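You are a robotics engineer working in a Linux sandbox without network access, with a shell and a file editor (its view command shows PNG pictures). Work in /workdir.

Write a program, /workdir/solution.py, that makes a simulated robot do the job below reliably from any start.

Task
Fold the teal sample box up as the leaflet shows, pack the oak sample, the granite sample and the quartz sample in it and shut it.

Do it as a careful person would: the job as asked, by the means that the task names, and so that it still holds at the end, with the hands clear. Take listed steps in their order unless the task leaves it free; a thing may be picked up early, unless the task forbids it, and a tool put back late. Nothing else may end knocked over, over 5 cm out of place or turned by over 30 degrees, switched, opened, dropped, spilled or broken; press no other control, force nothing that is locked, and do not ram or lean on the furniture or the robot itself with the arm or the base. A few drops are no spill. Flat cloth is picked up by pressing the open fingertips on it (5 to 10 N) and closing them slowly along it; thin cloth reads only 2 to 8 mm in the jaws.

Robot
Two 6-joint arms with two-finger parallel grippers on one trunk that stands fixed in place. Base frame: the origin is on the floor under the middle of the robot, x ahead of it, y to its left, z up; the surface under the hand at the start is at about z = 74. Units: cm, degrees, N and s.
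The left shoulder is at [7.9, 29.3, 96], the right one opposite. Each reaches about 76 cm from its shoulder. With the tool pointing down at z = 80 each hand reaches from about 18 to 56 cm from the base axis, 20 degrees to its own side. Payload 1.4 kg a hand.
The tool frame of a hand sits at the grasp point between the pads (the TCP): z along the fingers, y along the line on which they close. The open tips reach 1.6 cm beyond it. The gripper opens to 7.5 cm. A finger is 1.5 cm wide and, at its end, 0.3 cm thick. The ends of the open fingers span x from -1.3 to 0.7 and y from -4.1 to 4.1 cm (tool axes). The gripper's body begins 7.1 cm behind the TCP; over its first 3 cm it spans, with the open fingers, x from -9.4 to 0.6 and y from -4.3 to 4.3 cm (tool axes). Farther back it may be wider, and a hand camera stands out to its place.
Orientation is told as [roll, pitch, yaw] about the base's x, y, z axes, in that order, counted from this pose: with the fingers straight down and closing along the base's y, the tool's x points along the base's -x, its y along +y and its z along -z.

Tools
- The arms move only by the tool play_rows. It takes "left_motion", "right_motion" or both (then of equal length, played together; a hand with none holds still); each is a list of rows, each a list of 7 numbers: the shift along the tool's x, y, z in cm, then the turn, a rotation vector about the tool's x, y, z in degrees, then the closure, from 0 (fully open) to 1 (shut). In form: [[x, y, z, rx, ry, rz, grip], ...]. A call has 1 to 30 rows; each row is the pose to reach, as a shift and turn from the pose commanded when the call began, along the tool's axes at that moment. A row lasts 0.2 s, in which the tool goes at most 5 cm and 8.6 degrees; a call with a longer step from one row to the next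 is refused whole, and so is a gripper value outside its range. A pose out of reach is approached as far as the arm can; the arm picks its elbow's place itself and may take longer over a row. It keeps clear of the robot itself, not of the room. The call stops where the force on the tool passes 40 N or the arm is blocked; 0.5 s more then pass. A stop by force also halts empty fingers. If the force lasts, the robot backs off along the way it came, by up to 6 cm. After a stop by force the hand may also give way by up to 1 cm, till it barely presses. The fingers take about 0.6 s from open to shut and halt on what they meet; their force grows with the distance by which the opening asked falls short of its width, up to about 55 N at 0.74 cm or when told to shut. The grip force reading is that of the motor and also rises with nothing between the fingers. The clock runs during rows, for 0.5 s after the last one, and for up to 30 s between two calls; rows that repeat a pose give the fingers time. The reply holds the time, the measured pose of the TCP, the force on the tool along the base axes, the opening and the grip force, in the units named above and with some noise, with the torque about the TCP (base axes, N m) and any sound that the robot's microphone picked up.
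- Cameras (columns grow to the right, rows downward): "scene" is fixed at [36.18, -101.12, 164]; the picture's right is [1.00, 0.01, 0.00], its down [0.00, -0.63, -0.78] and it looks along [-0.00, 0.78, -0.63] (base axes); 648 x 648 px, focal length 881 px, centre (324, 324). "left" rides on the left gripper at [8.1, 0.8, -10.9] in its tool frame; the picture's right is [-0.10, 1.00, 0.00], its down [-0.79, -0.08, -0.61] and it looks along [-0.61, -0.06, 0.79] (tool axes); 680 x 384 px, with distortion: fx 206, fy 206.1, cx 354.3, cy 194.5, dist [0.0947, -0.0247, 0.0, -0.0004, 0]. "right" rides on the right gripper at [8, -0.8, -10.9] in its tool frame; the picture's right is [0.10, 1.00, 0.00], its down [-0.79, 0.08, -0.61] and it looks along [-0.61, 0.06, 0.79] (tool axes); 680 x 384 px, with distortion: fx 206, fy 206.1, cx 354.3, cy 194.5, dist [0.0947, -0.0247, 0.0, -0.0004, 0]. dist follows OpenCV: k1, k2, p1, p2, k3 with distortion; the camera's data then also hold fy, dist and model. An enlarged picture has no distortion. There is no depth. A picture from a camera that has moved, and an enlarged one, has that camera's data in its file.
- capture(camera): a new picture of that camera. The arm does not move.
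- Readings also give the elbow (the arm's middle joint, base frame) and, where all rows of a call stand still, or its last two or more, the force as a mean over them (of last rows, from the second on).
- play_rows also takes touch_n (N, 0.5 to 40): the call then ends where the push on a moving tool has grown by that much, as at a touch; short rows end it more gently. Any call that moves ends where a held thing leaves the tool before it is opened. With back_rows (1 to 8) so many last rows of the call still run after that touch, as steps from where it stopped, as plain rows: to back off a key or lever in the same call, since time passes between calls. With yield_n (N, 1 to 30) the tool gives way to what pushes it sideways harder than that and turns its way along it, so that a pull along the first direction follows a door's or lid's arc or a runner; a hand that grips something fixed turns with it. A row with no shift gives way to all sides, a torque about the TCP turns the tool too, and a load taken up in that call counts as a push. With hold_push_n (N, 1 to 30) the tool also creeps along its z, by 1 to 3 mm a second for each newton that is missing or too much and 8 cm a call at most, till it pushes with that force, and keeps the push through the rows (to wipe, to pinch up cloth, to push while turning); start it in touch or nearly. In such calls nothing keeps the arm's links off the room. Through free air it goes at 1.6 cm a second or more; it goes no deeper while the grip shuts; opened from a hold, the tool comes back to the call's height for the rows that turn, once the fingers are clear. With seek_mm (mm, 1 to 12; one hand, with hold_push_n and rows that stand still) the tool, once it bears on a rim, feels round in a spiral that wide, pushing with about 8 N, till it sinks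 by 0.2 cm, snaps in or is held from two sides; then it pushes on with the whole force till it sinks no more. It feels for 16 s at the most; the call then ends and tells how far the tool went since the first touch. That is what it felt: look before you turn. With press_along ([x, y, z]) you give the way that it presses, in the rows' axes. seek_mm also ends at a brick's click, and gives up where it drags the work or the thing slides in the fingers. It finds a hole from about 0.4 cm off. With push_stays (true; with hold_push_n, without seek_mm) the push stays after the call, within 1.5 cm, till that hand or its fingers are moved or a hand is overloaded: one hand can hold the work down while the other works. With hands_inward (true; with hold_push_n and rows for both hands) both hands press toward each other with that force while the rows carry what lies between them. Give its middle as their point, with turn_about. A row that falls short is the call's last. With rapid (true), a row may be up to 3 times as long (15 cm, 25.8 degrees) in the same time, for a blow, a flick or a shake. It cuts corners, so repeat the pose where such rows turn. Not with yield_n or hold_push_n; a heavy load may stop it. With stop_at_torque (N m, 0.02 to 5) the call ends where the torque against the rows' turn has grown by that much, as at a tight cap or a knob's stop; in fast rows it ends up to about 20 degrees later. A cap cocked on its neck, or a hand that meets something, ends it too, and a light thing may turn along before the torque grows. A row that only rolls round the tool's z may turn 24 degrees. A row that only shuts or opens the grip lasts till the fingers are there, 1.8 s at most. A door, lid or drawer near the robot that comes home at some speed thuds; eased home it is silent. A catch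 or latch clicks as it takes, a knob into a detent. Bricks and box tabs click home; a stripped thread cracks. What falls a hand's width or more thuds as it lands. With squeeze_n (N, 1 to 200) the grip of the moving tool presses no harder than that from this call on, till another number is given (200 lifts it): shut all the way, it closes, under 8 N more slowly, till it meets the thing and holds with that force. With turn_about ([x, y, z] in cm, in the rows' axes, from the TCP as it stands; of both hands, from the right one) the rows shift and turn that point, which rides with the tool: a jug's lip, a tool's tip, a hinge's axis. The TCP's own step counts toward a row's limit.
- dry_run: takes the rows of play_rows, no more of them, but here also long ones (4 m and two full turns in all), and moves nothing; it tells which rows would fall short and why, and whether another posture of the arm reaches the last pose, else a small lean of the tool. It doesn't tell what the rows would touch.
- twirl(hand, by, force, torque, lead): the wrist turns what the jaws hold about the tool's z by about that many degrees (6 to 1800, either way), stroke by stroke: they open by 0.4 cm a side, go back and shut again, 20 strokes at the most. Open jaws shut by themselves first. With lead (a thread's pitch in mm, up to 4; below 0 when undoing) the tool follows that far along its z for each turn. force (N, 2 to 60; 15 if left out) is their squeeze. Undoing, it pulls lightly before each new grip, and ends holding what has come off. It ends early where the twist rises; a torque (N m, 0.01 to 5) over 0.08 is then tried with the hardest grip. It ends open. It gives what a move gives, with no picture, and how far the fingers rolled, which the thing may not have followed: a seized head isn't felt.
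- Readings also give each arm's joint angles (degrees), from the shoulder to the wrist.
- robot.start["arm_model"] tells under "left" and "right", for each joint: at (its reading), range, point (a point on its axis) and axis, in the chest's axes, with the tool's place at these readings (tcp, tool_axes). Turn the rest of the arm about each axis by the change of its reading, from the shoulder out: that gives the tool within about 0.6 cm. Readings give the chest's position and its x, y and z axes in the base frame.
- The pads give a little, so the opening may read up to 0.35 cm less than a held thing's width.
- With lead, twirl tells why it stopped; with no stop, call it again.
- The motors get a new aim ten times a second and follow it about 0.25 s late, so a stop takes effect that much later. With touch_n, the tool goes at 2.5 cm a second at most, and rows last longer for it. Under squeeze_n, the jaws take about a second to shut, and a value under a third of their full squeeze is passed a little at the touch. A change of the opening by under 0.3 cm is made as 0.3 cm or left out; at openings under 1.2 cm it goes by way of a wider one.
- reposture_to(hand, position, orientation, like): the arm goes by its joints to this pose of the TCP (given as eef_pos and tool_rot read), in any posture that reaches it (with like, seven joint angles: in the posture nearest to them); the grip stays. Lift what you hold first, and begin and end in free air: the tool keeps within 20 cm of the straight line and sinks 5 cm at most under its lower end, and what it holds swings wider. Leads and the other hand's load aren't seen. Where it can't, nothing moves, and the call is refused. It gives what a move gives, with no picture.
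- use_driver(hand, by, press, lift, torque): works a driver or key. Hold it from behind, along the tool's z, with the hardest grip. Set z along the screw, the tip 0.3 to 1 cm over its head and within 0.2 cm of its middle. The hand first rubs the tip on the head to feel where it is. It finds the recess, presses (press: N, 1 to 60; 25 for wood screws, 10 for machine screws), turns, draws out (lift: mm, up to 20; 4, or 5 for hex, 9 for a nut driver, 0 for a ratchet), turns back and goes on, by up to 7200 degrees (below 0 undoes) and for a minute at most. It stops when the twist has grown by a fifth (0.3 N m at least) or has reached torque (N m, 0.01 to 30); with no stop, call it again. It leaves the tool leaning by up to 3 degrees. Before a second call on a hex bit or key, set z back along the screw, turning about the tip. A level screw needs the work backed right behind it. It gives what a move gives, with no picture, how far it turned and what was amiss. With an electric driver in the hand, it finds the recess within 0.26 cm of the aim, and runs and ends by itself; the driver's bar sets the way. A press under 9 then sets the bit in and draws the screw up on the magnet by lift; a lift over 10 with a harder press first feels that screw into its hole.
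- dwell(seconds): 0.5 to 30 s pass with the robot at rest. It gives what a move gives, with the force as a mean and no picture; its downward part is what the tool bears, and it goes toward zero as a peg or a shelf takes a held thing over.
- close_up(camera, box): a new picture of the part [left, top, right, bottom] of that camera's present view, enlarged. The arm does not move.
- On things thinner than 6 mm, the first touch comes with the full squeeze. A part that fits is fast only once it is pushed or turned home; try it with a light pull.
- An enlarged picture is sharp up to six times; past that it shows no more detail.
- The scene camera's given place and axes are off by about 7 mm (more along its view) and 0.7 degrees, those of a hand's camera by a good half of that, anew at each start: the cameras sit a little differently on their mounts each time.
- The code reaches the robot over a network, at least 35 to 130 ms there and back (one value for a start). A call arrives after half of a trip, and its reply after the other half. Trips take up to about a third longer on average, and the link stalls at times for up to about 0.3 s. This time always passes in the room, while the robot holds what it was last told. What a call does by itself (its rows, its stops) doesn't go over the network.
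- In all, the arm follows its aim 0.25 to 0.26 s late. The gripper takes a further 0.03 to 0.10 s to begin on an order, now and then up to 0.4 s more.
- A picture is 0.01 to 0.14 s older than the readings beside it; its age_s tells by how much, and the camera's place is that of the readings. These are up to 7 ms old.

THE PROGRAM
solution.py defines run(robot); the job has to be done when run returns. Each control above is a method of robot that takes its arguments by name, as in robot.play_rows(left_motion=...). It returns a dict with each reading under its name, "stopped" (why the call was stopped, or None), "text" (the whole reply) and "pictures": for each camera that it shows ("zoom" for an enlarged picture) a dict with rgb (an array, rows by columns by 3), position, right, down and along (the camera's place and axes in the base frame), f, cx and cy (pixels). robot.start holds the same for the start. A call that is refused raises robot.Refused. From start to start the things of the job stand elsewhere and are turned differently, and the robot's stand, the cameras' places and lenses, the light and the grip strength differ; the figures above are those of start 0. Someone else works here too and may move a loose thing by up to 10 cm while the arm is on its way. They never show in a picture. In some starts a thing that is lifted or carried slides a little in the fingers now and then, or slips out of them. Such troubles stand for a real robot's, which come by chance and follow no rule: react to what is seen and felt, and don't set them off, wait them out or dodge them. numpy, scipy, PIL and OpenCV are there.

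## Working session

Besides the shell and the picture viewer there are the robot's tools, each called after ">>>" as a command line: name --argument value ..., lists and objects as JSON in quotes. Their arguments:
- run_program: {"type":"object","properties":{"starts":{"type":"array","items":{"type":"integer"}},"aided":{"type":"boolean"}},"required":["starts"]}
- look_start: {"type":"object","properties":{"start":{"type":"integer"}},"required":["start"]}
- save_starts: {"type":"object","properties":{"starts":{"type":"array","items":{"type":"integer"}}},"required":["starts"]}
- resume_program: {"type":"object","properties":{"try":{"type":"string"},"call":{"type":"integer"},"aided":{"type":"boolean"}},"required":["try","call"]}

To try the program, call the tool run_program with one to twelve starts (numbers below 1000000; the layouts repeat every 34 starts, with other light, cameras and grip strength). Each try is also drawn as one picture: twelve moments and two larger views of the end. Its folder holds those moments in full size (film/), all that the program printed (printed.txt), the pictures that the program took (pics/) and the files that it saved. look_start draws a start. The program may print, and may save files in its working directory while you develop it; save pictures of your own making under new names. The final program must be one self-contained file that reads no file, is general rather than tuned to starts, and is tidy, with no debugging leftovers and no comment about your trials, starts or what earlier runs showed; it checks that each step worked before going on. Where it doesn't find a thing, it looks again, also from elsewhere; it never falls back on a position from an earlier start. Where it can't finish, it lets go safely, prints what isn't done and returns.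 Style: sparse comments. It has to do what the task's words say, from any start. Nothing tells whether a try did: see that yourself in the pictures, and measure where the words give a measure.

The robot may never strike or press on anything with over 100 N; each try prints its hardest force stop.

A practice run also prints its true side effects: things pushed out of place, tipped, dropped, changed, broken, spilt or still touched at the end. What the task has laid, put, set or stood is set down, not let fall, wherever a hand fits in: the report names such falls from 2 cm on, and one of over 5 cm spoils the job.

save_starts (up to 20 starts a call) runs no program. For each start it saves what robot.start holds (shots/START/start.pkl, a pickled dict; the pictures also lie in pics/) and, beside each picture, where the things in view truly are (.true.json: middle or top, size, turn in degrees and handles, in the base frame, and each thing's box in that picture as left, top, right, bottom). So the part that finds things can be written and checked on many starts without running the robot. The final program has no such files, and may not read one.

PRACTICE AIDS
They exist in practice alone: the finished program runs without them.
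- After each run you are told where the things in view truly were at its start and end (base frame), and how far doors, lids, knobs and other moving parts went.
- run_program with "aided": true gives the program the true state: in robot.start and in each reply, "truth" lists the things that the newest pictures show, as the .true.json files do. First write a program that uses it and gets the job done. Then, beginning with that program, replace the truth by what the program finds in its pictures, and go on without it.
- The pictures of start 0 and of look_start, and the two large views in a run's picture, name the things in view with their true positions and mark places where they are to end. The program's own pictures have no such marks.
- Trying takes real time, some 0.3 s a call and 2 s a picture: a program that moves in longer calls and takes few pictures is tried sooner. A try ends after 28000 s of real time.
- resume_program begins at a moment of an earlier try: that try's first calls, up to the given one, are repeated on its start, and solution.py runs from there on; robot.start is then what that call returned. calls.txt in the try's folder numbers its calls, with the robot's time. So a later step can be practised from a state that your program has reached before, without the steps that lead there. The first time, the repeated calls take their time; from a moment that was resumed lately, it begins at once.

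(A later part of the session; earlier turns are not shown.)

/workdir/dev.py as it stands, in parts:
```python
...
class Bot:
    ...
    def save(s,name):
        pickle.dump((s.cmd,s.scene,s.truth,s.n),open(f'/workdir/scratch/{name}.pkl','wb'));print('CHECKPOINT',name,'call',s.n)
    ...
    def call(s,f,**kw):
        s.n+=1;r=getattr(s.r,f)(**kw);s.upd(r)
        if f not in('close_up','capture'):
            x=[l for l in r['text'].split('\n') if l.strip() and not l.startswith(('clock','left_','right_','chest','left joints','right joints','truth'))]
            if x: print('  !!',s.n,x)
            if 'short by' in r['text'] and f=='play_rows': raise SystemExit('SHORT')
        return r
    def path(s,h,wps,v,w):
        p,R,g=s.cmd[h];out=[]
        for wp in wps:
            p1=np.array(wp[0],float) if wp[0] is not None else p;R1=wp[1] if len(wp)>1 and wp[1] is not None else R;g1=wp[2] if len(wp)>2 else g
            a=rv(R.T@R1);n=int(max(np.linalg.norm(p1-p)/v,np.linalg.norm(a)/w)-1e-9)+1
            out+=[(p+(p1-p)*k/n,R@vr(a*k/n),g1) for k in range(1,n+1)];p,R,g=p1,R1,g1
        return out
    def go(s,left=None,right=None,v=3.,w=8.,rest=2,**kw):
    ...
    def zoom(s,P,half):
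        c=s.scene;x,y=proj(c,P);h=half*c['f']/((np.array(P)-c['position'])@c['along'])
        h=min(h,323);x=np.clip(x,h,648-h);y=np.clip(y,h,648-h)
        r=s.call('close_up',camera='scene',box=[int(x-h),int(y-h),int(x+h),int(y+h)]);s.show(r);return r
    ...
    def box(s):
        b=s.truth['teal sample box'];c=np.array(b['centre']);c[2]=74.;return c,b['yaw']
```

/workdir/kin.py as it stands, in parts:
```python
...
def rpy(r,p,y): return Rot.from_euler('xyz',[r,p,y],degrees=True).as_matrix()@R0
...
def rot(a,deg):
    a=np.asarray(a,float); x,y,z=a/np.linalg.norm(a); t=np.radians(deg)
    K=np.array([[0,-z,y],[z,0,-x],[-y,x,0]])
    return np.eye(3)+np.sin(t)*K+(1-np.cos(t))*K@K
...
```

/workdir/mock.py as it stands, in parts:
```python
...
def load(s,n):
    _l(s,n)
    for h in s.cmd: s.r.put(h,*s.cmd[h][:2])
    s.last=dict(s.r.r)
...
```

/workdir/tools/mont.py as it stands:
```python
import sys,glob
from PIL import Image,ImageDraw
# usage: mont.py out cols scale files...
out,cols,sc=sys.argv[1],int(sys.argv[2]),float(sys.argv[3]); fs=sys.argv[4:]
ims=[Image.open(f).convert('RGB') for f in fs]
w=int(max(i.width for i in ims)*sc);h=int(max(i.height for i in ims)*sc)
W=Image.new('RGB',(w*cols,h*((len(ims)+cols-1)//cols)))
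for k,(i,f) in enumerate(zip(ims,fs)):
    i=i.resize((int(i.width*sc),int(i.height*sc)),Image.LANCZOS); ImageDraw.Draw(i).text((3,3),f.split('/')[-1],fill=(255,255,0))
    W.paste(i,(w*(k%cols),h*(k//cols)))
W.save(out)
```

>>> resume_program --try "runs/018_start18" --call 16 --aided true

```text
start 18: the program crashed; ended at 25 s after 7 calls; force stops 0; side effects: sample box is still touched; sample box flap is still touched; picture: runs/019_start18/film.png
truly, at the start (base frame, cm): teal sample box middle [46.4, 4.6, 74.1], turned -8.0 degrees; oak sample middle [68.5, 42.4, 75.0], turned -97.0 degrees; teal sample box inside top [46.4, 4.8, 74.3], turned -8.0 degrees; granite sample middle [42.6, -19.9, 75.0], turned 170.0 degrees; quartz sample middle [70.6, -18.6, 75.0], turned 112.0 degrees; teal sample box left front ear middle [32.9, -4.3, 74.1], turned to -0.0 degrees (shut 90.0, open 0.0); teal sample box left back ear middle [36.0, 16.8, 74.1], turned to 0.0 degrees (shut 90.0, open 0.0); teal sample box inner wall middle [44.0, -11.4, 74.1], turned to -0.0 degrees (shut 90.0, open 0.0); teal sample box wall top middle [44.4, -8.7, 74.1], turned to -0.0 degrees (shut 90.0, open 0.0); teal sample box left side middle [34.4, 6.4, 74.1], turned to 0.0 degrees (shut 90.0, open 0.0); teal sample box front wall middle [44.9, -5.9, 74.1], turned to -0.0 degrees (shut 90.0, open 0.0); teal sample box left lid wing middle [38.6, 27.0, 74.1], turned to 0.0 degrees (shut 90.0, open 0.0); teal sample box back wall middle [48.0, 15.1, 74.1], turned to -0.0 degrees (shut 90.0, open 0.0); teal sample box lid middle [49.5, 25.1, 74.1], turned to 0.0 degrees (shut 90.0, open 0.0); teal sample box right front ear middle [56.8, -7.8, 74.1], turned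 to -0.0 degrees (shut 90.0, open 0.0); teal sample box lid flap middle [50.9, 34.6, 74.1], turned to 0.0 degrees (shut 90.0, open 0.0)
truly, at the end (base frame, cm): teal sample box middle [46.4, 4.6, 74.1], turned -9.0 degrees; oak sample middle [68.5, 42.4, 75.0], turned -97.0 degrees; teal sample box inside top [46.5, 4.7, 74.3], turned -9.0 degrees; granite sample middle [42.6, -19.9, 75.0], turned 170.0 degrees; quartz sample middle [70.6, -18.6, 75.0], turned 112.0 degrees; teal sample box lid flap middle [49.6, 25.6, 89.4], turned to 3.3 degrees (shut 90.0, open 0.0); teal sample box back wall middle [48.0, 15.1, 74.1], turned to -0.0 degrees (shut 90.0, open 0.0); teal sample box lid middle [49.0, 21.1, 80.9], turned to 61.2 degrees (shut 90.0, open 0.0); teal sample box left side middle [34.5, 6.4, 74.2], turned to 0.0 degrees (shut 90.0, open 0.0); teal sample box front wall middle [44.8, -5.9, 74.2], turned to 0.0 degrees (shut 90.0, open 0.0); teal sample box right side middle [58.4, 2.8, 74.2], turned to 0.0 degrees (shut 90.0, open 0.0); teal sample box left lid wing middle [38.0, 22.9, 81.1], turned to 0.0 degrees (shut 90.0, open 0.0); teal sample box left back ear middle [36.1, 16.8, 74.2], turned to 0.0 degrees (shut 90.0, open 0.0); teal sample box right back ear middle [60.0, 13.2, 74.2], turned to 0.0 degrees (shut 90.0, open 0.0); teal sample box wall top middle [44.4, -8.7, 74.2], turned to -0.0 degrees (shut 90.0, open 0.0); teal sample box right lid wing middle [59.9, 19.6, 81.1], turned to 0.0 degrees (shut 90.0, open 0.0)
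truly, parts that move: teal sample box left front ear turns from 90 (shut) to 0 (open) degrees: -0 at the start, -0 to -0 on the way, -0 at the end; teal sample box left back ear turns from 90 (shut) to 0 (open) degrees: 0 at the start, 0 to 0 on the way, 0 at the end; teal sample box inner wall turns from 90 (shut) to 0 (open) degrees: -0 at the start, -0 to -0 on the way, -0 at the end; teal sample box wall top turns from 90 (shut) to 0 (open) degrees: -0 at the start, -0 to -0 on the way, -0 at the end; teal sample box left side turns from 90 (shut) to 0 (open) degrees: 0 at the start, 0 to 0 on the way, 0 at the end; teal sample box front wall turns from 90 (shut) to 0 (open) degrees: -0 at the start, -0 to -0 on the way, 0 at the end; teal sample box left lid wing turns from 90 (shut) to 0 (open) degrees: 0 at the start, 0 to 0 on the way, 0 at the end; teal sample box back wall turns from 90 (shut) to 0 (open) degrees: -0 at the start, -0 to 11.1 on the way, -0 at the end
17 l [47.35 25.46 88.72] [-10. -20.  -9.] err [0.82 3.   0.27] [ 5.4 -1.4  1.9] F [-0.2, 5.8, 2.5] w 7.5 
   pic 18 ([46.4, 4.6, 74.1], -9.0, 0) {'lid flap': 3.3, 'back wall': 5.4, 'lid': 34.5}
19 l [47.07 23.38 89.58] [ -2. -25.  -9.] err [0.8  2.66 0.81] [ 5.1 -1.6  2. ] F [2.0, 3.9, 5.3] w 7.5 
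   pic 20 ([46.4, 4.6, 74.1], -9.0, 0) {'lid flap': 3.3, 'lid': 49.3}
21 l [46.85 21.2  90.22] [  5. -30.  -9.] err [0.78 2.66 1.3 ] [ 4.9 -1.9  2.4] F [-0.1, 3.5, 5.1] w 7.5 
   pic 22 ([46.4, 4.6, 74.1], -9.0, 0) {'lid flap': 3.3, 'lid': 57.0}
  !! 23 ['left hand out of reach, approached as far as the arm can: row 2 (row 2: the arm would meet the other arm; short by 1.0 cm and 2.0 degrees)']
SHORT
```

```bash
cd /workdir; python - <<'E'
import pickle,numpy as np
from dev import *
L=[]
f=open('runs/019_start18/log.pkl','rb')
while True:
    try:L.append(pickle.load(f))
    except EOFError:break
cmd,scene,truth,n=pickle.load(open('scratch/f1.pkl','rb'))
cmd['left']=L[-1][1];print(cmd)
pickle.dump((cmd,scene,truth,22),open('scratch/f2.pkl','wb'))
E
cat > solution.py <<'E'
import sys,os;sys.path.insert(0,'/workdir')
from dev import *
def run(robot):
    b=Bot(robot);b.load('f2')
    c,yaw=b.box();Rb=rot([0,0,1],yaw)
    def W(u,v,h,R,g=1,off=(0,0,1.6)): return (c+Rb@[u,v,h]-R@off,R,g)
    X=lambda v,h,l=-18,p=-15:W(-1,v,h,Rb@rpy(l,p,0),0,(-.6,3.75,1.6))
    Z=lambda:b.zoom(c+Rb@[0,16,8],22)
    A=lambda a,r=16.6,l=-18,p=-15:X(13.06+r*np.cos(np.radians(a)),r*np.sin(np.radians(a))+.5,l,p)
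    b.go(left=[A(55,22,5,-40),A(40,30,0,-45)]);Z()
    b.call('dwell',seconds=10);Z()
    b.call('dwell',seconds=30);Z()
    b.save('f3')
E
python mock.py 18
```

```text
{'left': [array([46.85, 21.2 , 90.22]), array([[-0.86,  0.11,  0.51],
       [ 0.14,  0.99,  0.01],
       [-0.5 ,  0.08, -0.86]]), 0], 'right': [array([45.4 ,  7.29, 73.68]), array([[-0.66, -0.71,  0.26],
       [-0.66,  0.71,  0.26],
       [-0.37,  0.  , -0.93]]), 0]}
mock ok
```

>>> resume_program --try "runs/019_start18" --call 22 --aided true

```text
start 18: the program ran to its end; ended at 68 s after 6 calls; force stops 0; side effects: sample box is still touched; picture: runs/020_start18/film.png
truly, at the start (base frame, cm): teal sample box middle [46.4, 4.6, 74.1], turned -8.0 degrees; oak sample middle [68.5, 42.4, 75.0], turned -97.0 degrees; teal sample box inside top [46.4, 4.8, 74.3], turned -8.0 degrees; granite sample middle [42.6, -19.9, 75.0], turned 170.0 degrees; quartz sample middle [70.6, -18.6, 75.0], turned 112.0 degrees; teal sample box left front ear middle [32.9, -4.3, 74.1], turned to -0.0 degrees (shut 90.0, open 0.0); teal sample box left back ear middle [36.0, 16.8, 74.1], turned to 0.0 degrees (shut 90.0, open 0.0); teal sample box inner wall middle [44.0, -11.4, 74.1], turned to -0.0 degrees (shut 90.0, open 0.0); teal sample box wall top middle [44.4, -8.7, 74.1], turned to -0.0 degrees (shut 90.0, open 0.0); teal sample box left side middle [34.4, 6.4, 74.1], turned to 0.0 degrees (shut 90.0, open 0.0); teal sample box front wall middle [44.9, -5.9, 74.1], turned to -0.0 degrees (shut 90.0, open 0.0); teal sample box left lid wing middle [38.6, 27.0, 74.1], turned to 0.0 degrees (shut 90.0, open 0.0); teal sample box back wall middle [48.0, 15.1, 74.1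], turned to -0.0 degrees (shut 90.0, open 0.0); teal sample box lid middle [49.5, 25.1, 74.1], turned to 0.0 degrees (shut 90.0, open 0.0); teal sample box right front ear middle [56.8, -7.8, 74.1], turned to -0.0 degrees (shut 90.0, open 0.0); teal sample box lid flap middle [50.9, 34.6, 74.1], turned to 0.0 degrees (shut 90.0, open 0.0)
truly, at the end (base frame, cm): teal sample box middle [46.5, 4.7, 74.1], turned -9.0 degrees; oak sample middle [68.5, 42.4, 75.0], turned -97.0 degrees; teal sample box inside top [46.5, 4.9, 74.3], turned -9.0 degrees; granite sample middle [42.6, -19.9, 75.0], turned 170.0 degrees; quartz sample middle [70.6, -18.6, 75.0], turned 112.0 degrees; teal sample box back wall middle [48.1, 15.2, 74.1], turned to -0.0 degrees (shut 90.0, open 0.0); teal sample box left side middle [34.5, 6.5, 74.2], turned to 0.0 degrees (shut 90.0, open 0.0); teal sample box front wall middle [44.9, -5.8, 74.2], turned to 0.0 degrees (shut 90.0, open 0.0); teal sample box right side middle [58.5, 2.9, 74.2], turned to 0.0 degrees (shut 90.0, open 0.0); teal sample box left back ear middle [36.1, 17.0, 74.2], turned to 0.0 degrees (shut 90.0, open 0.0); teal sample box right back ear middle [60.1, 13.3, 74.2], turned to 0.0 degrees (shut 90.0, open 0.0); teal sample box wall top middle [44.5, -8.6, 74.2], turned to -0.0 degrees (shut 90.0, open 0.0); teal sample box lid flap middle [51.0, 33.9, 79.3], turned to 1.2 degrees (shut 90.0, open 0.0); teal sample box left front ear middle [32.9, -4.1, 74.2], turned to 0.0 degrees (shut 90.0, open 0.0); teal sample box right front ear middle [56.8, -7.8, 74.2], turned to 0.0 degrees (shut 90.0, open 0.0); teal sample box inner wall middle [44.1, -11.3, 74.2], turned to -0.0 degrees (shut 90.0, open 0.0)
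truly, parts that move: teal sample box left front ear turns from 90 (shut) to 0 (open) degrees: -0 at the start, -0 to -0 on the way, 0 at the end; teal sample box left back ear turns from 90 (shut) to 0 (open) degrees: 0 at the start, 0 to 0 on the way, 0 at the end; teal sample box inner wall turns from 90 (shut) to 0 (open) degrees: -0 at the start, -0 to -0 on the way, -0 at the end; teal sample box wall top turns from 90 (shut) to 0 (open) degrees: -0 at the start, -0 to -0 on the way, -0 at the end; teal sample box left side turns from 90 (shut) to 0 (open) degrees: 0 at the start, 0 to 0 on the way, 0 at the end; teal sample box front wall turns from 90 (shut) to 0 (open) degrees: -0 at the start, -0 to -0 on the way, 0 at the end; teal sample box left lid wing turns from 90 (shut) to 0 (open) degrees: 0 at the start, 0 to 0 on the way, 0 at the end; teal sample box back wall turns from 90 (shut) to 0 (open) degrees: -0 at the start, -0 to 11.1 on the way, -0 at the end
23 l [48.93 36.89 94.49] [  0. -45.  -9.] err [-0.49 -0.15  0.04] [0.3 0.1 0.5] F [-1.11, -0.33, -0.2] w 7.5 
   pic 24 ([46.4, 4.6, 74.1], -9.0, 0) {'lid flap': 1.2}
   pic 26 ([46.5, 4.6, 74.1], -9.0, 0) {'lid flap': 1.2}
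   pic 28 ([46.5, 4.7, 74.1], -9.0, 0) {'lid flap': 1.2}
CHECKPOINT f3 call 28
```

```bash
cd /workdir
cat > solution.py <<'E'
import sys,os;sys.path.insert(0,'/workdir')
from dev import *
def run(robot):
    b=Bot(robot);b.load('f3')
    c,yaw=b.box();Rb=rot([0,0,1],yaw)
    def W(u,v,h,R,g=1,off=(0,0,1.6)): return (c+Rb@[u,v,h]-R@off,R,g)
    def F(v,h,a,d,g):
        R=Rb@rot([1,0,0],a-90)@rpy(0,-20,0);t=np.radians(a)
        return W(-2,v+d*np.cos(t),h+d*np.sin(t),R,g)
    Z=lambda:b.zoom(c+Rb@[0,26,3],14)
    p=b.cmd['right'][0]
    b.go(right=[(p+[0,0,8],),([35,-25,90],)],left=[F(27.7,4.5,40,8,0)])
    b.go(left=[F(27.7,4.5,40,1,0)],v=1.5)
    b.go(left=[F(27.7,4.5,40,1,1)],rest=5);Z()
    b.save('f4')
    H=lambda a,g=1,d=1:F(28.35,0,a,d,g)
    b.go(left=[H(60)],v=1.5);Z()
    last=60
    for a in (90,110,130,150):
        b.go(left=[H(x) for x in range(last+10,a+1,10)],w=5);Z()
        last=a-40
        b.go(left=[H(x) for x in range(a-10,last-1,-10)],w=5);Z()
        b.go(left=[H(last,.6,1.8)],rest=4);Z()
        b.go(left=[H(last,1)],rest=4)
    b.go(left=[H(last,.6,1.8),H(last,.6,7)]);Z()
    b.call('dwell',seconds=20);Z()
    b.save('f5')
E
python mock.py 18
```

```text
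mock ok
```

>>> resume_program --try "runs/020_start18" --call 28 --aided true

```text
start 18: the program ran to its end; ended at 139 s after 38 calls; force stops 0; side effects: sample box flap is still touched; picture: runs/021_start18/film.png
truly, at the start (base frame, cm): teal sample box middle [46.4, 4.6, 74.1], turned -8.0 degrees; oak sample middle [68.5, 42.4, 75.0], turned -97.0 degrees; teal sample box inside top [46.4, 4.8, 74.3], turned -8.0 degrees; granite sample middle [42.6, -19.9, 75.0], turned 170.0 degrees; quartz sample middle [70.6, -18.6, 75.0], turned 112.0 degrees; teal sample box left front ear middle [32.9, -4.3, 74.1], turned to -0.0 degrees (shut 90.0, open 0.0); teal sample box left back ear middle [36.0, 16.8, 74.1], turned to 0.0 degrees (shut 90.0, open 0.0); teal sample box inner wall middle [44.0, -11.4, 74.1], turned to -0.0 degrees (shut 90.0, open 0.0); teal sample box wall top middle [44.4, -8.7, 74.1], turned to -0.0 degrees (shut 90.0, open 0.0); teal sample box left side middle [34.4, 6.4, 74.1], turned to 0.0 degrees (shut 90.0, open 0.0); teal sample box front wall middle [44.9, -5.9, 74.1], turned to -0.0 degrees (shut 90.0, open 0.0); teal sample box left lid wing middle [38.6, 27.0, 74.1], turned to 0.0 degrees (shut 90.0, open 0.0); teal sample box back wall middle [48.0, 15.1, 74.1], turned to -0.0 degrees (shut 90.0, open 0.0); teal sample box lid middle [49.5, 25.1, 74.1], turned to 0.0 degrees (shut 90.0, open 0.0); teal sample box right front ear middle [56.8, -7.8, 74.1], turned to -0.0 degrees (shut 90.0, open 0.0); teal sample box lid flap middle [50.9, 34.6, 74.1], turned to 0.0 degrees (shut 90.0, open 0.0)
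truly, at the end (base frame, cm): teal sample box middle [47.7, 3.7, 74.2], turned -6.0 degrees; oak sample middle [68.5, 42.4, 75.0], turned -97.0 degrees; teal sample box inside top [47.7, 3.9, 74.3], turned -6.0 degrees; granite sample middle [42.6, -19.9, 75.0], turned 170.0 degrees; quartz sample middle [70.6, -18.6, 75.0], turned 112.0 degrees; teal sample box lid flap middle [50.4, 31.5, 79.9], turned to 73.9 degrees (shut 90.0, open 0.0); teal sample box lid middle [49.7, 24.1, 76.0], turned to 15.1 degrees (shut 90.0, open 0.0); teal sample box left lid wing middle [38.7, 25.5, 76.1], turned to 1.4 degrees (shut 90.0, open 0.0); teal sample box right lid wing middle [60.7, 23.3, 76.1], turned to 0.0 degrees (shut 90.0, open 0.0); teal sample box back wall middle [48.7, 14.3, 74.2], turned to -1.3 degrees (shut 90.0, open 0.0); teal sample box left back ear middle [36.7, 15.4, 74.3], turned to 0.0 degrees (shut 90.0, open 0.0); teal sample box inner wall middle [46.1, -12.4, 74.2], turned to 0.1 degrees (shut 90.0, open 0.0); teal sample box right back ear middle [60.7, 13.0, 74.2], turned to -0.1 degrees (shut 90.0, open 0.0); teal sample box wall top middle [46.3, -9.7, 74.2], turned to 0.1 degrees (shut 90.0, open 0.0); teal sample box left front ear middle [34.6, -5.8, 74.2], turned to 0.5 degrees (shut 90.0, open 0.0); teal sample box front wall middle [46.6, -6.9, 74.2], turned to 0.3 degrees (shut 90.0, open 0.0)
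truly, parts that move: teal sample box left front ear turns from 90 (shut) to 0 (open) degrees: -0 at the start, -0 to 0.5 on the way, 0.5 at the end; teal sample box left back ear turns from 90 (shut) to 0 (open) degrees: 0 at the start, 0 to 0 on the way, 0 at the end; teal sample box inner wall turns from 90 (shut) to 0 (open) degrees: -0 at the start, -0 to 0.1 on the way, 0.1 at the end; teal sample box wall top turns from 90 (shut) to 0 (open) degrees: -0 at the start, -0 to 0.1 on the way, 0.1 at the end; teal sample box left side turns from 90 (shut) to 0 (open) degrees: 0 at the start, 0 to 0 on the way, 0 at the end; teal sample box front wall turns from 90 (shut) to 0 (open) degrees: -0 at the start, -0 to 0.3 on the way, 0.3 at the end; teal sample box left lid wing turns from 90 (shut) to 0 (open) degrees: 0 at the start, 0 to 1.9 on the way, 1.4 at the end; teal sample box back wall turns from 90 (shut) to 0 (open) degrees: -0 at the start, -2.9 to -0 on the way, -1.3 at the end
3) {'lid flap': 100.9, 'lid': 9.0, 'back wall': -2.6}
44 l [48.55 33.95 76.35] [-21. -19.  -2.] err [-0.22 -0.23  0.26] [0.2 0.3 0.2] F [-1.91, -0.52, 0.85] w 0.2 
   pic 45 ([47.5, 4.6, 75.0], -7.0, 3) {'lid flap': 65.2, 'lid': 8.9, 'back wall': -2.6}
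46 l [48.6  34.22 77.1 ] [-21. -19.  -2.] err [-0.24 -0.3  -0.12] [0.1 0.6 0.1] F [-1.0, -0.61, 0.07] w 3.0 
   pic 47 ([47.5, 4.5, 74.3], -7.0, 0) {'lid flap': 52.8, 'lid': 9.5, 'back wall': -2.6}
48 l [48.55 33.95 76.35] [-21. -19.  -2.] err [ 0.03 -0.13  0.65] [-0.2  0.3  0.1] F [-0.68, 0.42, 1.42] w 0.28 
49 l [48.17 31.51 75.92] [ 42. -15. -22.] err [ 0.74 -0.25  2.62] [-2.3  0.7 -2.2] F [-1.84, 1.39, 16.74] w 0.28 
   pic 50 ([46.4, 4.3, 74.8], -11.0, 3) {'lid flap': 113.6, 'lid': 11.8, 'left lid wing': 0.7, 'back wall': -2.6}
51 l [48.42 33.1  76.5 ] [  0. -20.  -9.] err [-0.27  0.08  0.23] [ 0.5  0.1 -0. ] F [-1.11, -0.25, 0.86] w 0.2 
   pic 52 ([47.2, 4.7, 75.7], -7.0, 5) {'lid flap': 87.0, 'lid': 9.1, 'left lid wing': 1.4, 'back wall': -2.6}
53 l [48.42 33.1  77.3 ] [ -0. -20.  -9.] err [-0.32  0.07 -0.47] [ 0.5  0.4 -0. ] F [-0.31, -0.05, -0.07] w 3.01 
   pic 54 ([47.2, 4.1, 74.7], -7.0, 1) {'lid flap': 61.4, 'lid': 7.8, 'left lid wing': 1.4, 'back wall': -2.7}
55 l [48.42 33.1  76.5 ] [ -0. -20.  -9.] err [-0.23  0.04  0.29] [ 0.3  0.3 -0.1] F [-1.07, 0.02, 1.23] w 0.22 
56 l [48.08 30.96 75.25] [ 62. -10. -26.] err [ 1.15 -0.41  3.51] [ 1.   1.8 -2.3] F [-4.46, -1.28, 19.62] w 0.36 
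   pic 57 ([46.4, 4.4, 74.2], -12.0, 0) {'lid flap': 131.7, 'lid': 13.6, 'left lid wing': 1.4, 'back wall': -1.3}
58 l [48.29 32.25 76.35] [ 21. -19. -16.] err [0.12 0.24 0.03] [ 1.3 -0.2 -0.5] F [0.64, 0.36, 1.01] w 0.22 
   pic 59 ([47.1, 4.8, 75.9], -8.0, 6) {'lid flap': 110.0, 'lid': 7.9, 'left lid wing': 1.9, 'back wall': -2.4}
60 l [48.24 31.98 77.1 ] [ 21. -19. -16.] err [ 0.02  0.35 -0.31] [ 1.1 -0.2  0.1] F [0.17, 0.38, -0.36] w 3.01 
   pic 61 ([47.2, 4.1, 75.0], -7.0, 3) {'lid flap': 77.9, 'lid': 6.7, 'left lid wing': 1.4, 'back wall': -2.8}
62 l [48.29 32.25 76.35] [ 21. -19. -16.] err [-0.08  0.1   0.35] [ 0.6 -0.  -0. ] F [-0.9, 0.22, 0.52] w 0.22 
63 l [47.96 30.23 81.99] [ 21. -19. -16.] err [-0.08  0.37 -0.65] [-0.   0.9 -0.2] F [-0.1, 0.21, -0.65] w 3.01 
   pic 64 ([47.7, 3.7, 74.2], -6.0, 0) {'lid flap': 73.9, 'lid': 15.0, 'left lid wing': 1.4, 'back wall': -1.3}
   pic 66 ([47.7, 3.7, 74.2], -6.0, 0) {'lid flap': 73.9, 'lid': 15.1, 'left lid wing': 1.4, 'back wall': -1.3}
CHECKPOINT f5 call 66
```

```bash
cd /workdir; cut -c1-190 runs/021_start18/printed.txt | head -32; ls runs/021_start18/pics | head -40 | tr '\n' ' '; python tools/mont.py scratch/m0.png 4 0.5 runs/021_start18/pics/0{32,34,36,50,57,59,61,64}_zoom.png
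```

```text
29 l [49.46 39.65 84.61] [-52. -13.   7.] err [ 0.05 -0.04  0.14] [ 0.9  0.4 -0.2] F [-1.34, -1.23, 0.01] w 7.5 
29 r [ 35. -25.  90.] [ -0. -22.  45.] err [ 0.42  0.08 -0.26] [-0.5 -0.2 -0.2] F [0.92, 0.37, -0.15] w 7.5 
30 l [48.62 34.35 80.11] [-52. -13.   7.] err [-0.15  0.28 -0.78] [ 0.5  1.  -0. ] F [1.97, 1.2, -0.75] w 7.5 
31 l [48.62 34.35 80.11] [-52. -13.   7.] err [-0.09  0.01 -0.41] [-0.7  0.5  0.2] F [0.42, 0.52, 0.34] w 0.22 
   pic 32 ([46.9, 4.5, 74.4], -8.0, 1) {'lid flap': 23.5, 'lid': 15.5, 'back wall': -1.2}
CHECKPOINT f4 call 32
33 l [48.61 34.34 76.17] [-32. -17.   1.] err [-0.02 -0.18  0.12] [-1.9 -0.1  0.1] F [1.6, 1.33, 0.59] w 0.22 
   pic 34 ([47.3, 4.5, 76.0], -7.0, 7) {'lid flap': 56.4, 'lid': 9.8, 'back wall': -2.5}
35 l [48.42 33.1  76.5 ] [ -0. -20.  -9.] err [ 0.05 -0.2   0.38] [-1.3  0.4 -0.4] F [1.13, 0.28, 4.5] w 0.22 
   pic 36 ([47.3, 4.5, 76.0], -7.0, 7) {'lid flap': 86.9, 'lid': 9.8, 'back wall': -2.5}
37 l [48.67 34.69 75.92] [-42. -15.   4.] err [ 0.23 -0.05  0.47] [ 0.7 -0.7 -0.1] F [-1.83, -0.81, 0.62] w 0.2 
   pic 38 ([47.3, 4.5, 75.7], -8.0, 6) {'lid flap': 48.5, 'lid': 9.6, 'back wall': -2.5}
39 l [48.75 35.2  76.53] [-42. -15.   4.] err [ 0.06 -0.21  0.26] [ 0.3  0.1 -0.2] F [-1.67, -0.87, 0.38] w 3.01 
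   pic 40 ([47.3, 4.6, 74.3], -8.0, 0) {'lid flap': 41.6, 'lid': 10.9, 'back wall': -2.5}
41 l [48.67 34.69 75.92] [-42. -15.   4.] err [0.29 0.22 0.71] [ 0.4 -0.3 -0.3] F [0.16, 0.18, 0.76] w 0.2 
42 l [48.29 32.25 76.35] [ 21. -19. -16.] err [0.27 0.15 0.63] [-1.9  0.5 -0.7] F [1.46, 2.16, 8.46] w 0.24 
   pic 43 ([47.2, 4.6, 75.3], -8.0, 3) {'lid flap': 100.9, 'lid': 9.0, 'back wall': -2.6}
44 l [48.55 33.95 76.35] [-21. -19.  -2.] err [-0.22 -0.23  0.26] [0.2 0.3 0.2] F [-1.91, -0.52, 0.85] w 0.2 
   pic 45 ([47.5, 4.6, 75.0], -7.0, 3) {'lid flap': 65.2, 'lid': 8.9, 'back wall': -2.6}
46 l [48.6  34.22 77.1 ] [-21. -19.  -2.] err [-0.24 -0.3  -0.12] [0.1 0.6 0.1] F [-1.0, -0.61, 0.07] w 3.0 
   pic 47 ([47.5, 4.5, 74.3], -7.0, 0) {'lid flap': 52.8, 'lid': 9.5, 'back wall': -2.6}
48 l [48.55 33.95 76.35] [-21. -19.  -2.] err [ 0.03 -0.13  0.65] [-0.2  0.3  0.1] F [-0.68, 0.42, 1.42] w 0.28 
49 l [48.17 31.51 75.92] [ 42. -15. -22.] err [ 0.74 -0.25  2.62] [-2.3  0.7 -2.2] F [-1.84, 1.39, 16.74] w 0.28 
   pic 50 ([46.4, 4.3, 74.8], -11.0, 3) {'lid flap': 113.6, 'lid': 11.8, 'left lid wing': 0.7, 'back wall': -2.6}
51 l [48.42 33.1  76.5 ] [  0. -20.  -9.] err [-0.27  0.08  0.23] [ 0.5  0.1 -0. ] F [-1.11, -0.25, 0.86] w 0.2 
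   pic 52 ([47.2, 4.7, 75.7], -7.0, 5) {'lid flap': 87.0, 'lid': 9.1, 'left lid wing': 1.4, 'back wall': -2.6}
53 l [48.42 33.1  77.3 ] [ -0. -20.  -9.] err [-0.32  0.07 -0.47] [ 0.5  0.4 -0. ] F [-0.31, -0.05, -0.07] w 3.01 
   pic 54 ([47.2, 4.1, 74.7], -7.0, 1) {'lid flap': 61.4, 'lid': 7.8, 'left lid wing': 1.4, 'back wall': -2.7}
55 l [48.42 33.1  76.5 ] [ -0. -20.  -9.] err [-0.23  0.04  0.29] [ 0.3  0.3 -0.1] F [-1.07, 0.02, 1.23] w 0.22 
56 l [48.08 30.96 75.25] [ 62. -10. -26.] err [ 1.15 -0.41  3.51] [ 1.   1.8 -2.3] F [-4.46, -1.28, 19.62] w 0.36 
   pic 57 ([46.4, 4.4, 74.2], -12.0, 0) {'lid flap': 131.7, 'lid': 13.6, 'left lid wing': 1.4, 'back wall': -1.3}
58 l [48.29 32.25 76.35] [ 21. -19. -16.] err [0.12 0.24 0.03] [ 1.3 -0.2 -0.5] F [0.64, 0.36, 1.01] w 0.22 
038_zoom.json 038_zoom.png 043_zoom.json 043_zoom.png 045_zoom.json 045_zoom.png 048_zoom.json 048_zoom.png 050_zoom.json 050_zoom.png 052_zoom.json 052_zoom.png 056_zoom.json 056_zoom.png 059_zoom.json 059_zoom.png 061_zoom.json 061_zoom.png 065_zoom.json 065_zoom.png 067_zoom.json 067_zoom.png 069_zoom.json 069_zoom.png 073_zoom.json 073_zoom.png 076_zoom.json 076_zoom.png 078_zoom.json 078_zoom.png 081_zoom.json 081_zoom.png 084_zoom.json 084_zoom.png Traceback (most recent call last):
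  File "/workdir/tools/mont.py", line 5, in <module>
    ims=[Image.open(f).convert('RGB') for f in fs]
         ~~~~~~~~~~^^^
    fp = builtins.open(filename, "rb")
FileNotFoundError: [Errno 2] No such file or directory: 'runs/021_start18/pics/032_zoom.png'
```

View /workdir/scratch/m0.png

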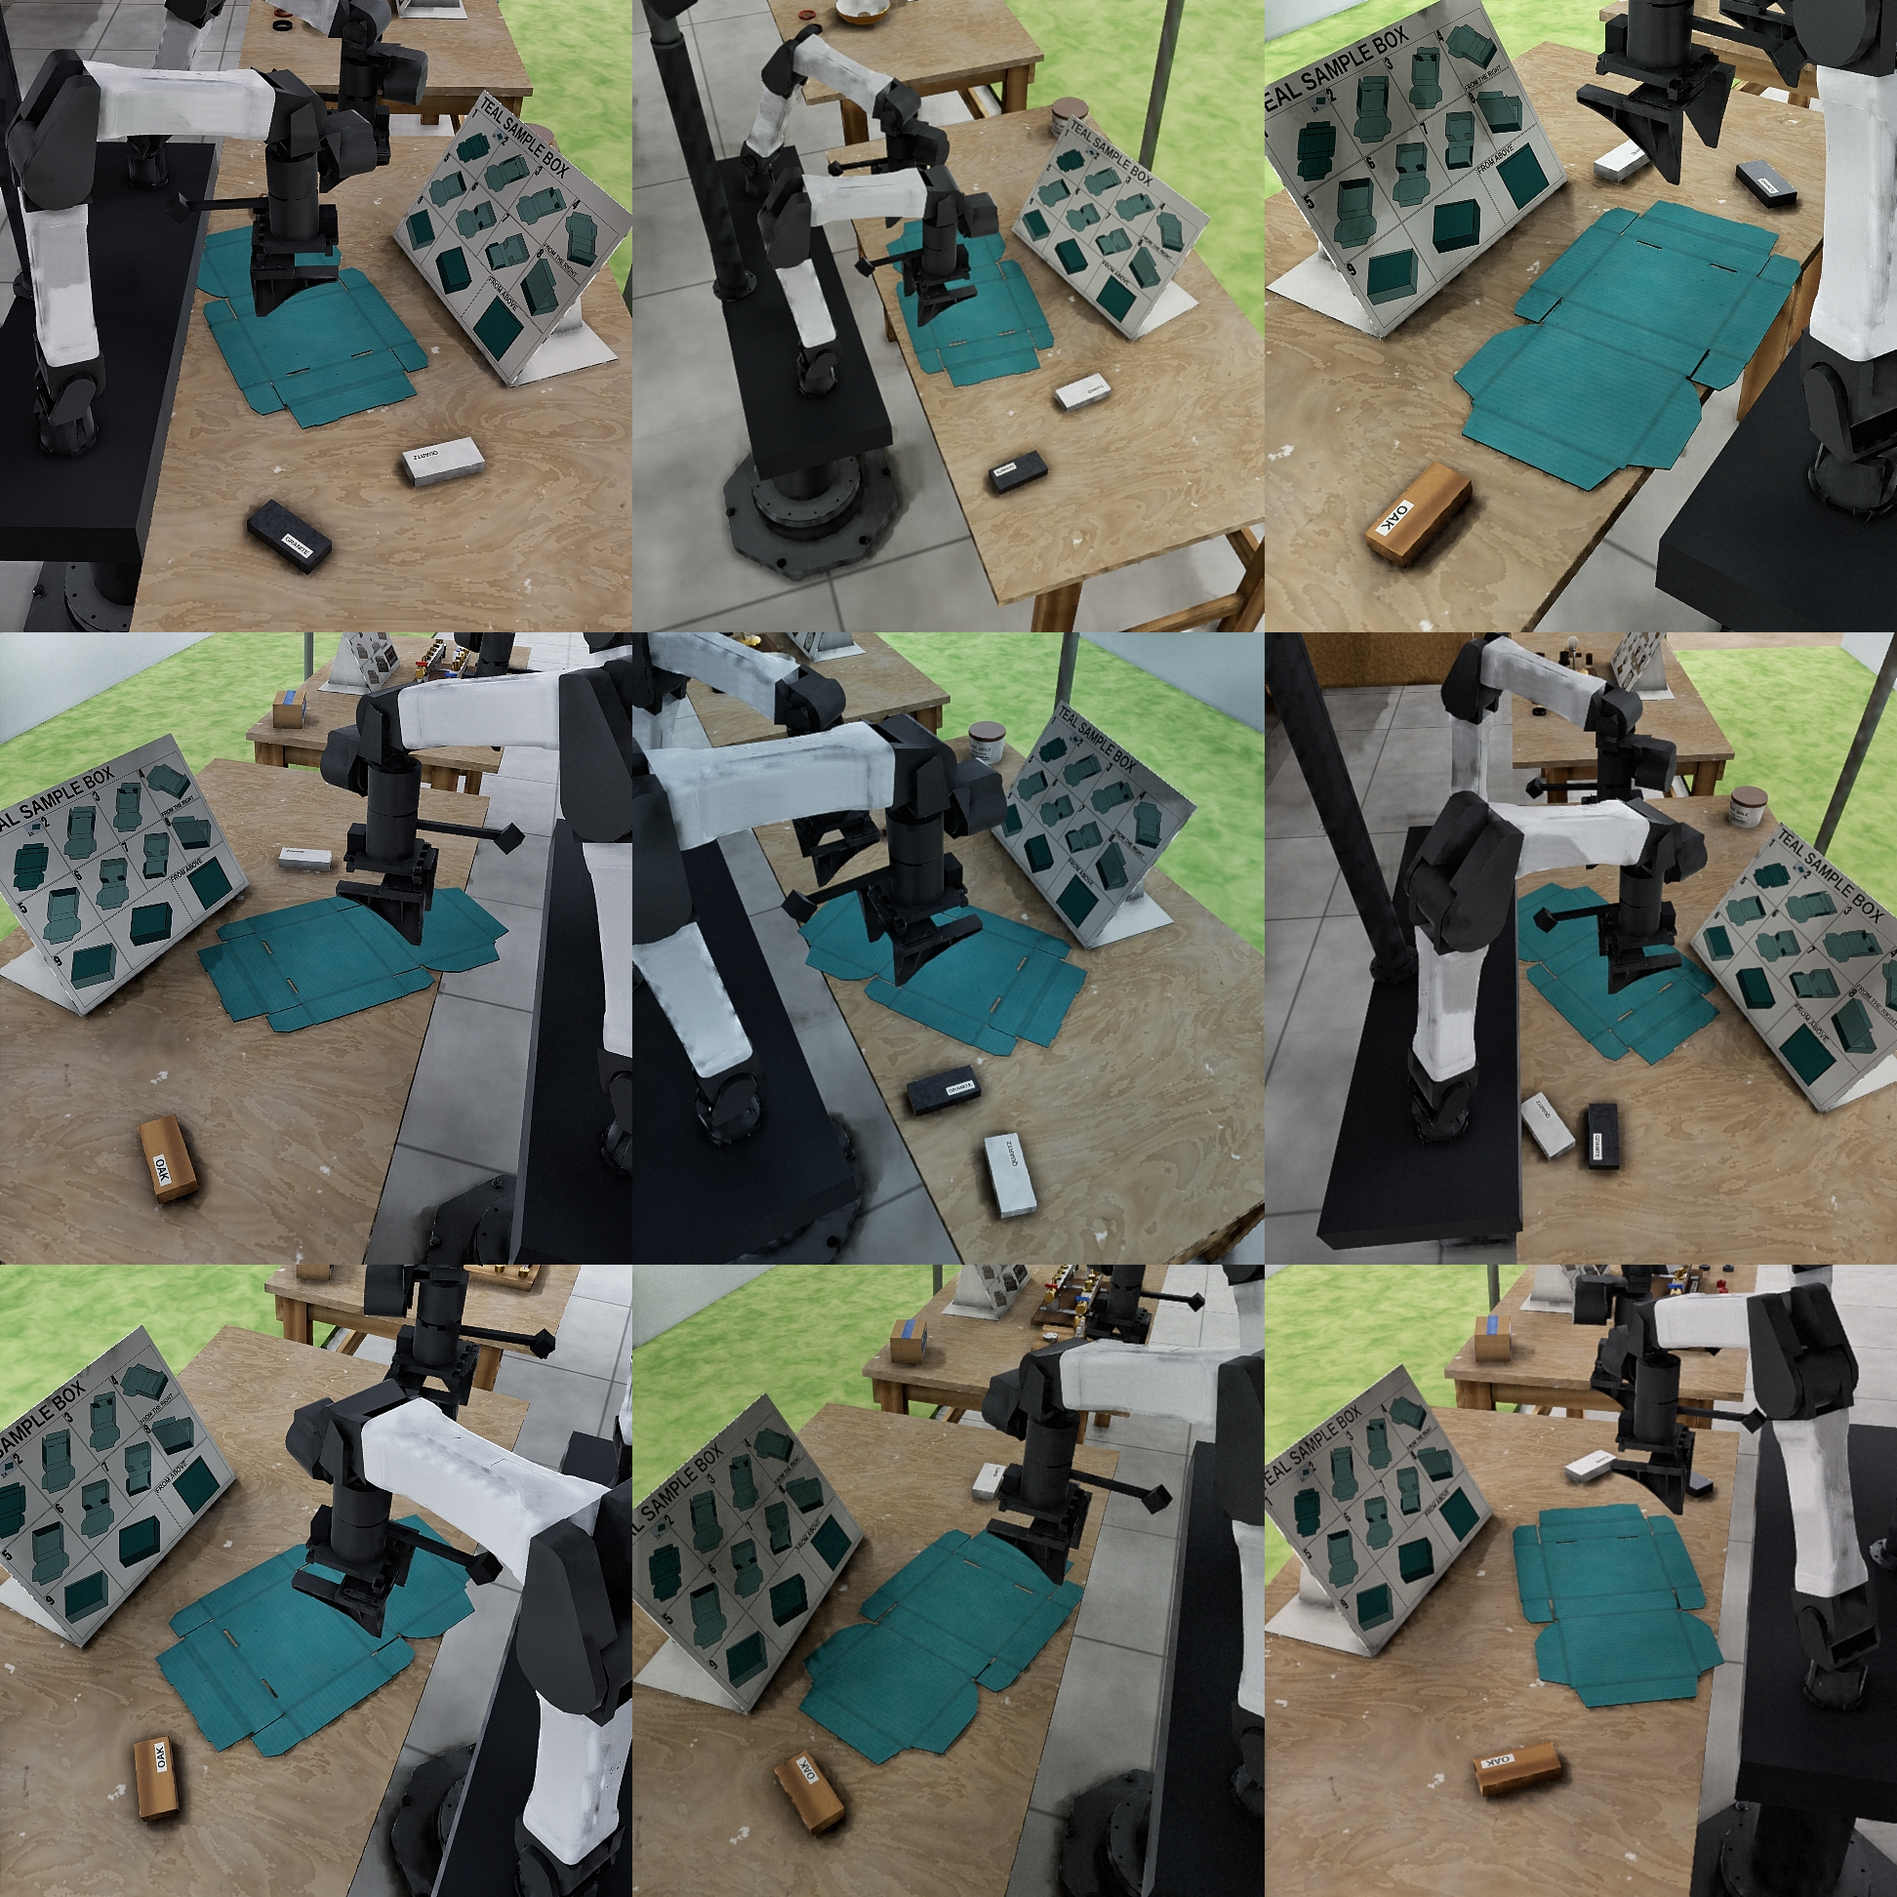

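```bash
cd /workdir
python - <<'E'
import json,glob
for n in range(34):
    T={}
    for c in('scene','left','right'):
        for t in json.load(open(f'shots/{n}/pics/000_{c}.true.json'))['things']:T[t['name']]=t
    s=f'{n:2d}'
    for k in T:
        if k.startswith('teal sample box '):continue
    for k in['teal sample box']+[k for k in T if 'leaf' in k.lower() or 'instruc' in k.lower()]+['oak sample','granite sample','quartz sample']:
        t=T.get(k)
        s+=f" | {k[:4]} {t['centre'][0]:5.1f} {t['centre'][1]:5.1f} {t['yaw']:4.0f}" if t else ' | '+k[:4]+' -'
    print(s)
    if n==0:print([k for k in T if not k.startswith('teal')])
E
cat scratch/top.py
```

```text
 0 | teal  34.8   3.0   23 | oak   28.7  38.4  162 | gran  32.6 -36.1  -40 | quar  52.7 -23.9 -162
['oak sample', 'granite sample', 'quartz sample']
 1 | teal  42.2 -12.4   -3 | oak   39.4  25.2   -3 | gran  36.8 -53.4 -172 | quar  55.3 -40.5    8
 2 | teal  38.0   2.9    4 | oak   39.7  46.0   92 | gran  36.8 -26.3  143 | quar  57.8 -21.0  -96
 3 | teal  49.7  -4.2  133 | oak   54.8  38.9  132 | gran  45.7 -36.6 -163 | quar  61.7 -31.1   11
 4 | teal  48.4 -12.3   34 | oak   55.4  32.4   36 | gran  33.1 -32.4   -8 | quar  35.2 -47.4   74
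 5 | teal  36.0   3.3   34 | oak   51.1  39.6 -116 | gran  28.7 -29.3  -96 | quar  19.8 -26.9  119
 6 | teal  46.3   7.2  150 | oak   53.1  34.3  -52 | gran  56.0 -32.0 -168 | quar  44.4 -48.7   25
 7 | teal  47.2   0.7  -18 | oak   56.5  40.4  -35 | gran  37.6 -31.6   99 | quar  53.9 -32.9  -89
 8 | teal  39.7  -6.2   19 | oak   42.5  39.8   29 | gran  29.1 -35.7  -39 | quar  47.7 -37.5 -124
 9 | teal  42.9   0.2   -9 | oak   58.1  39.3  -45 | gran  32.7 -28.3   98 | quar  56.2 -25.7  171
10 | teal  50.1   4.7  176 | oak   66.2  42.7  101 | gran  37.7 -41.6 -104 | quar  61.4 -46.9 -101
11 | teal  45.3  16.1 -174 | oak   32.9  43.7  -72 | gran  41.8 -29.2  147 | quar  53.2 -27.2 -108
12 | teal  39.9  -2.2   18 | oak   51.5  46.5  150 | gran  34.1 -27.1  104 | quar  49.4 -31.0  142
13 | teal  39.0 -11.9   25 | oak   40.9  43.6   87 | gran  32.7 -35.4  109 | quar  44.0 -39.0   43
14 | teal  39.2  -9.9   37 | oak   44.4  34.4  -52 | gran  27.1 -37.8   59 | quar  46.0 -37.7  -18
15 | teal  47.0   0.3   -7 | oak   48.0  42.8  -56 | gran  40.5 -28.5 -171 | quar  57.1 -25.8  -97
16 | teal  32.9  -4.4   28 | oak   41.3  51.5 -118 | gran  28.7 -37.5  168 | quar  51.9 -32.2  145
17 | teal  30.0  -0.3  167 | samp  58.6  -2.5  -99 | oak   33.2  30.7  -88 | gran  33.9 -54.9  175 | quar  54.7 -50.4   96
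18 | teal  46.4   4.6   -8 | oak   68.5  42.4  -97 | gran  42.6 -19.9  170 | quar  70.6 -18.6  112
19 | teal  50.7   2.1  162 | oak   45.9  46.1  139 | gran  33.0 -31.9   62 | quar  49.4 -35.3  166
20 | teal  50.4 -12.8  -34 | oak   46.7  26.6   48 | gran  49.9 -46.5   25 | quar  64.9 -45.1   69
21 | teal  43.5  -8.0   24 | oak   37.3  40.2 -126 | gran  34.6 -34.2 -137 | quar  52.7 -39.2 -148
22 | teal  38.4 -24.0   30 | oak   37.8  37.8  -88 | gran  26.9 -52.1  -59 | quar  50.0 -55.7  -60
23 | teal  45.7  -8.3   -2 | oak   53.2  36.6  139 | gran  41.7 -32.0    4 | quar  52.2 -43.9   14
24 | teal  41.5   0.4 -156 | oak   52.5  29.4  -62 | gran  27.5 -24.9   69 | quar  32.3 -49.3   33
25 | teal  43.9  -6.8  176 | oak   32.9  24.1 -172 | gran  25.8 -47.2  180 | quar  39.5 -45.6 -164
26 | teal  33.8   8.7 -161 | oak   32.2  44.6 -156 | gran  25.8 -29.2   36 | quar  57.9 -36.2 -156
27 | teal  49.2 -20.6   21 | oak   49.8  27.8 -109 | gran  40.7 -44.2  -21 | quar  56.4 -46.5  145
28 | teal  37.1  21.5  172 | oak   38.3  50.3  178 | gran  43.2 -34.5  154 | quar  37.0 -16.1  177
29 | teal  46.1  -9.8  -14 | oak   47.7  45.4  122 | gran  42.4 -41.3   18 | quar  56.4 -30.9 -170
30 | teal  50.4   7.5   14 | oak   38.5  47.4  -53 | gran  36.9 -26.4  -96 | quar  66.6 -29.9 -113
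31 | teal  36.3   2.2  -10 | oak   37.4  42.3   37 | gran  28.0 -35.6  117 | quar  53.0 -28.5 -123
32 | teal  46.3   7.2  176 | oak   35.4  28.4   15 | gran  36.2 -40.9 -177 | quar  52.0 -33.8  -48
33 | teal  36.9 -10.0  -10 | oak   47.9  33.3   55 | gran  48.9 -33.5 -146 | quar  32.6 -38.5  -34
import sys;sys.path.insert(0,'/workdir')
from dev import *
import cv2
from PIL import Image
out=[]
s=3.2
for n in range(34):
    d=pickle.load(open(f'shots/{n}/start.pkl','rb'));c=d['pictures']['scene']
    y,x=np.meshgrid(np.arange(60,-60,-1/s),np.arange(90,5,-1/s))
    P=np.stack([x,y,74+0*x],-1)
    px=proj(c,P).astype(np.float32)-.5
    im=cv2.remap(c['rgb'],px[...,0],px[...,1],cv2.INTER_LINEAR)
    f=lambda x,y:(int((60-y)*s),int((90-x)*s))
    for sy in(30,-30): cv2.circle(im,f(6,sy),int(53.4*s),(255,255,0),1)
    for xx in range(10,90,10): im[f(xx,0)[1],::6]=(255,0,255)
    im[::4,f(0,0)[0]]=(255,0,255)
    cv2.putText(im,str(n),(3,20),0,.7,(255,0,0),2)
    out.append(im)
out.append(out[0]*0)
Image.fromarray(np.vstack([np.hstack(out[i:i+5]) for i in range(0,35,5)])).save('scratch/a.png')
```

```bash
cd /workdir; python scratch/top.py; python - <<'E'
import json
for c in('scene','left','right'):
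    for t in json.load(open(f'/workdir/shots/17/pics/000_{c}.true.json'))['things']:
        if 'leaf' in t['name']:print(t)
E
```

```text
{'name': 'sample box leaflet', 'centre': [58.6, -2.5, 87.3], 'size': [42.0, 19.3, 26.5], 'yaw': -99.0, 'tilt': 0, 'foot_top_z': [74.0, 100.5], 'box': [213, 132, 430, 318]}
{'name': 'sample box leaflet', 'centre': [58.6, -2.5, 87.3], 'size': [42.0, 19.3, 26.5], 'yaw': -99.0, 'tilt': 0, 'foot_top_z': [74.0, 100.5], 'box': [-51, 209, 267, 424]}
{'name': 'sample box leaflet', 'centre': [58.6, -2.5, 87.3], 'size': [42.0, 19.3, 26.5], 'yaw': -99.0, 'tilt': 0, 'foot_top_z': [74.0, 100.5], 'box': [375, 164, 694, 408]}
```

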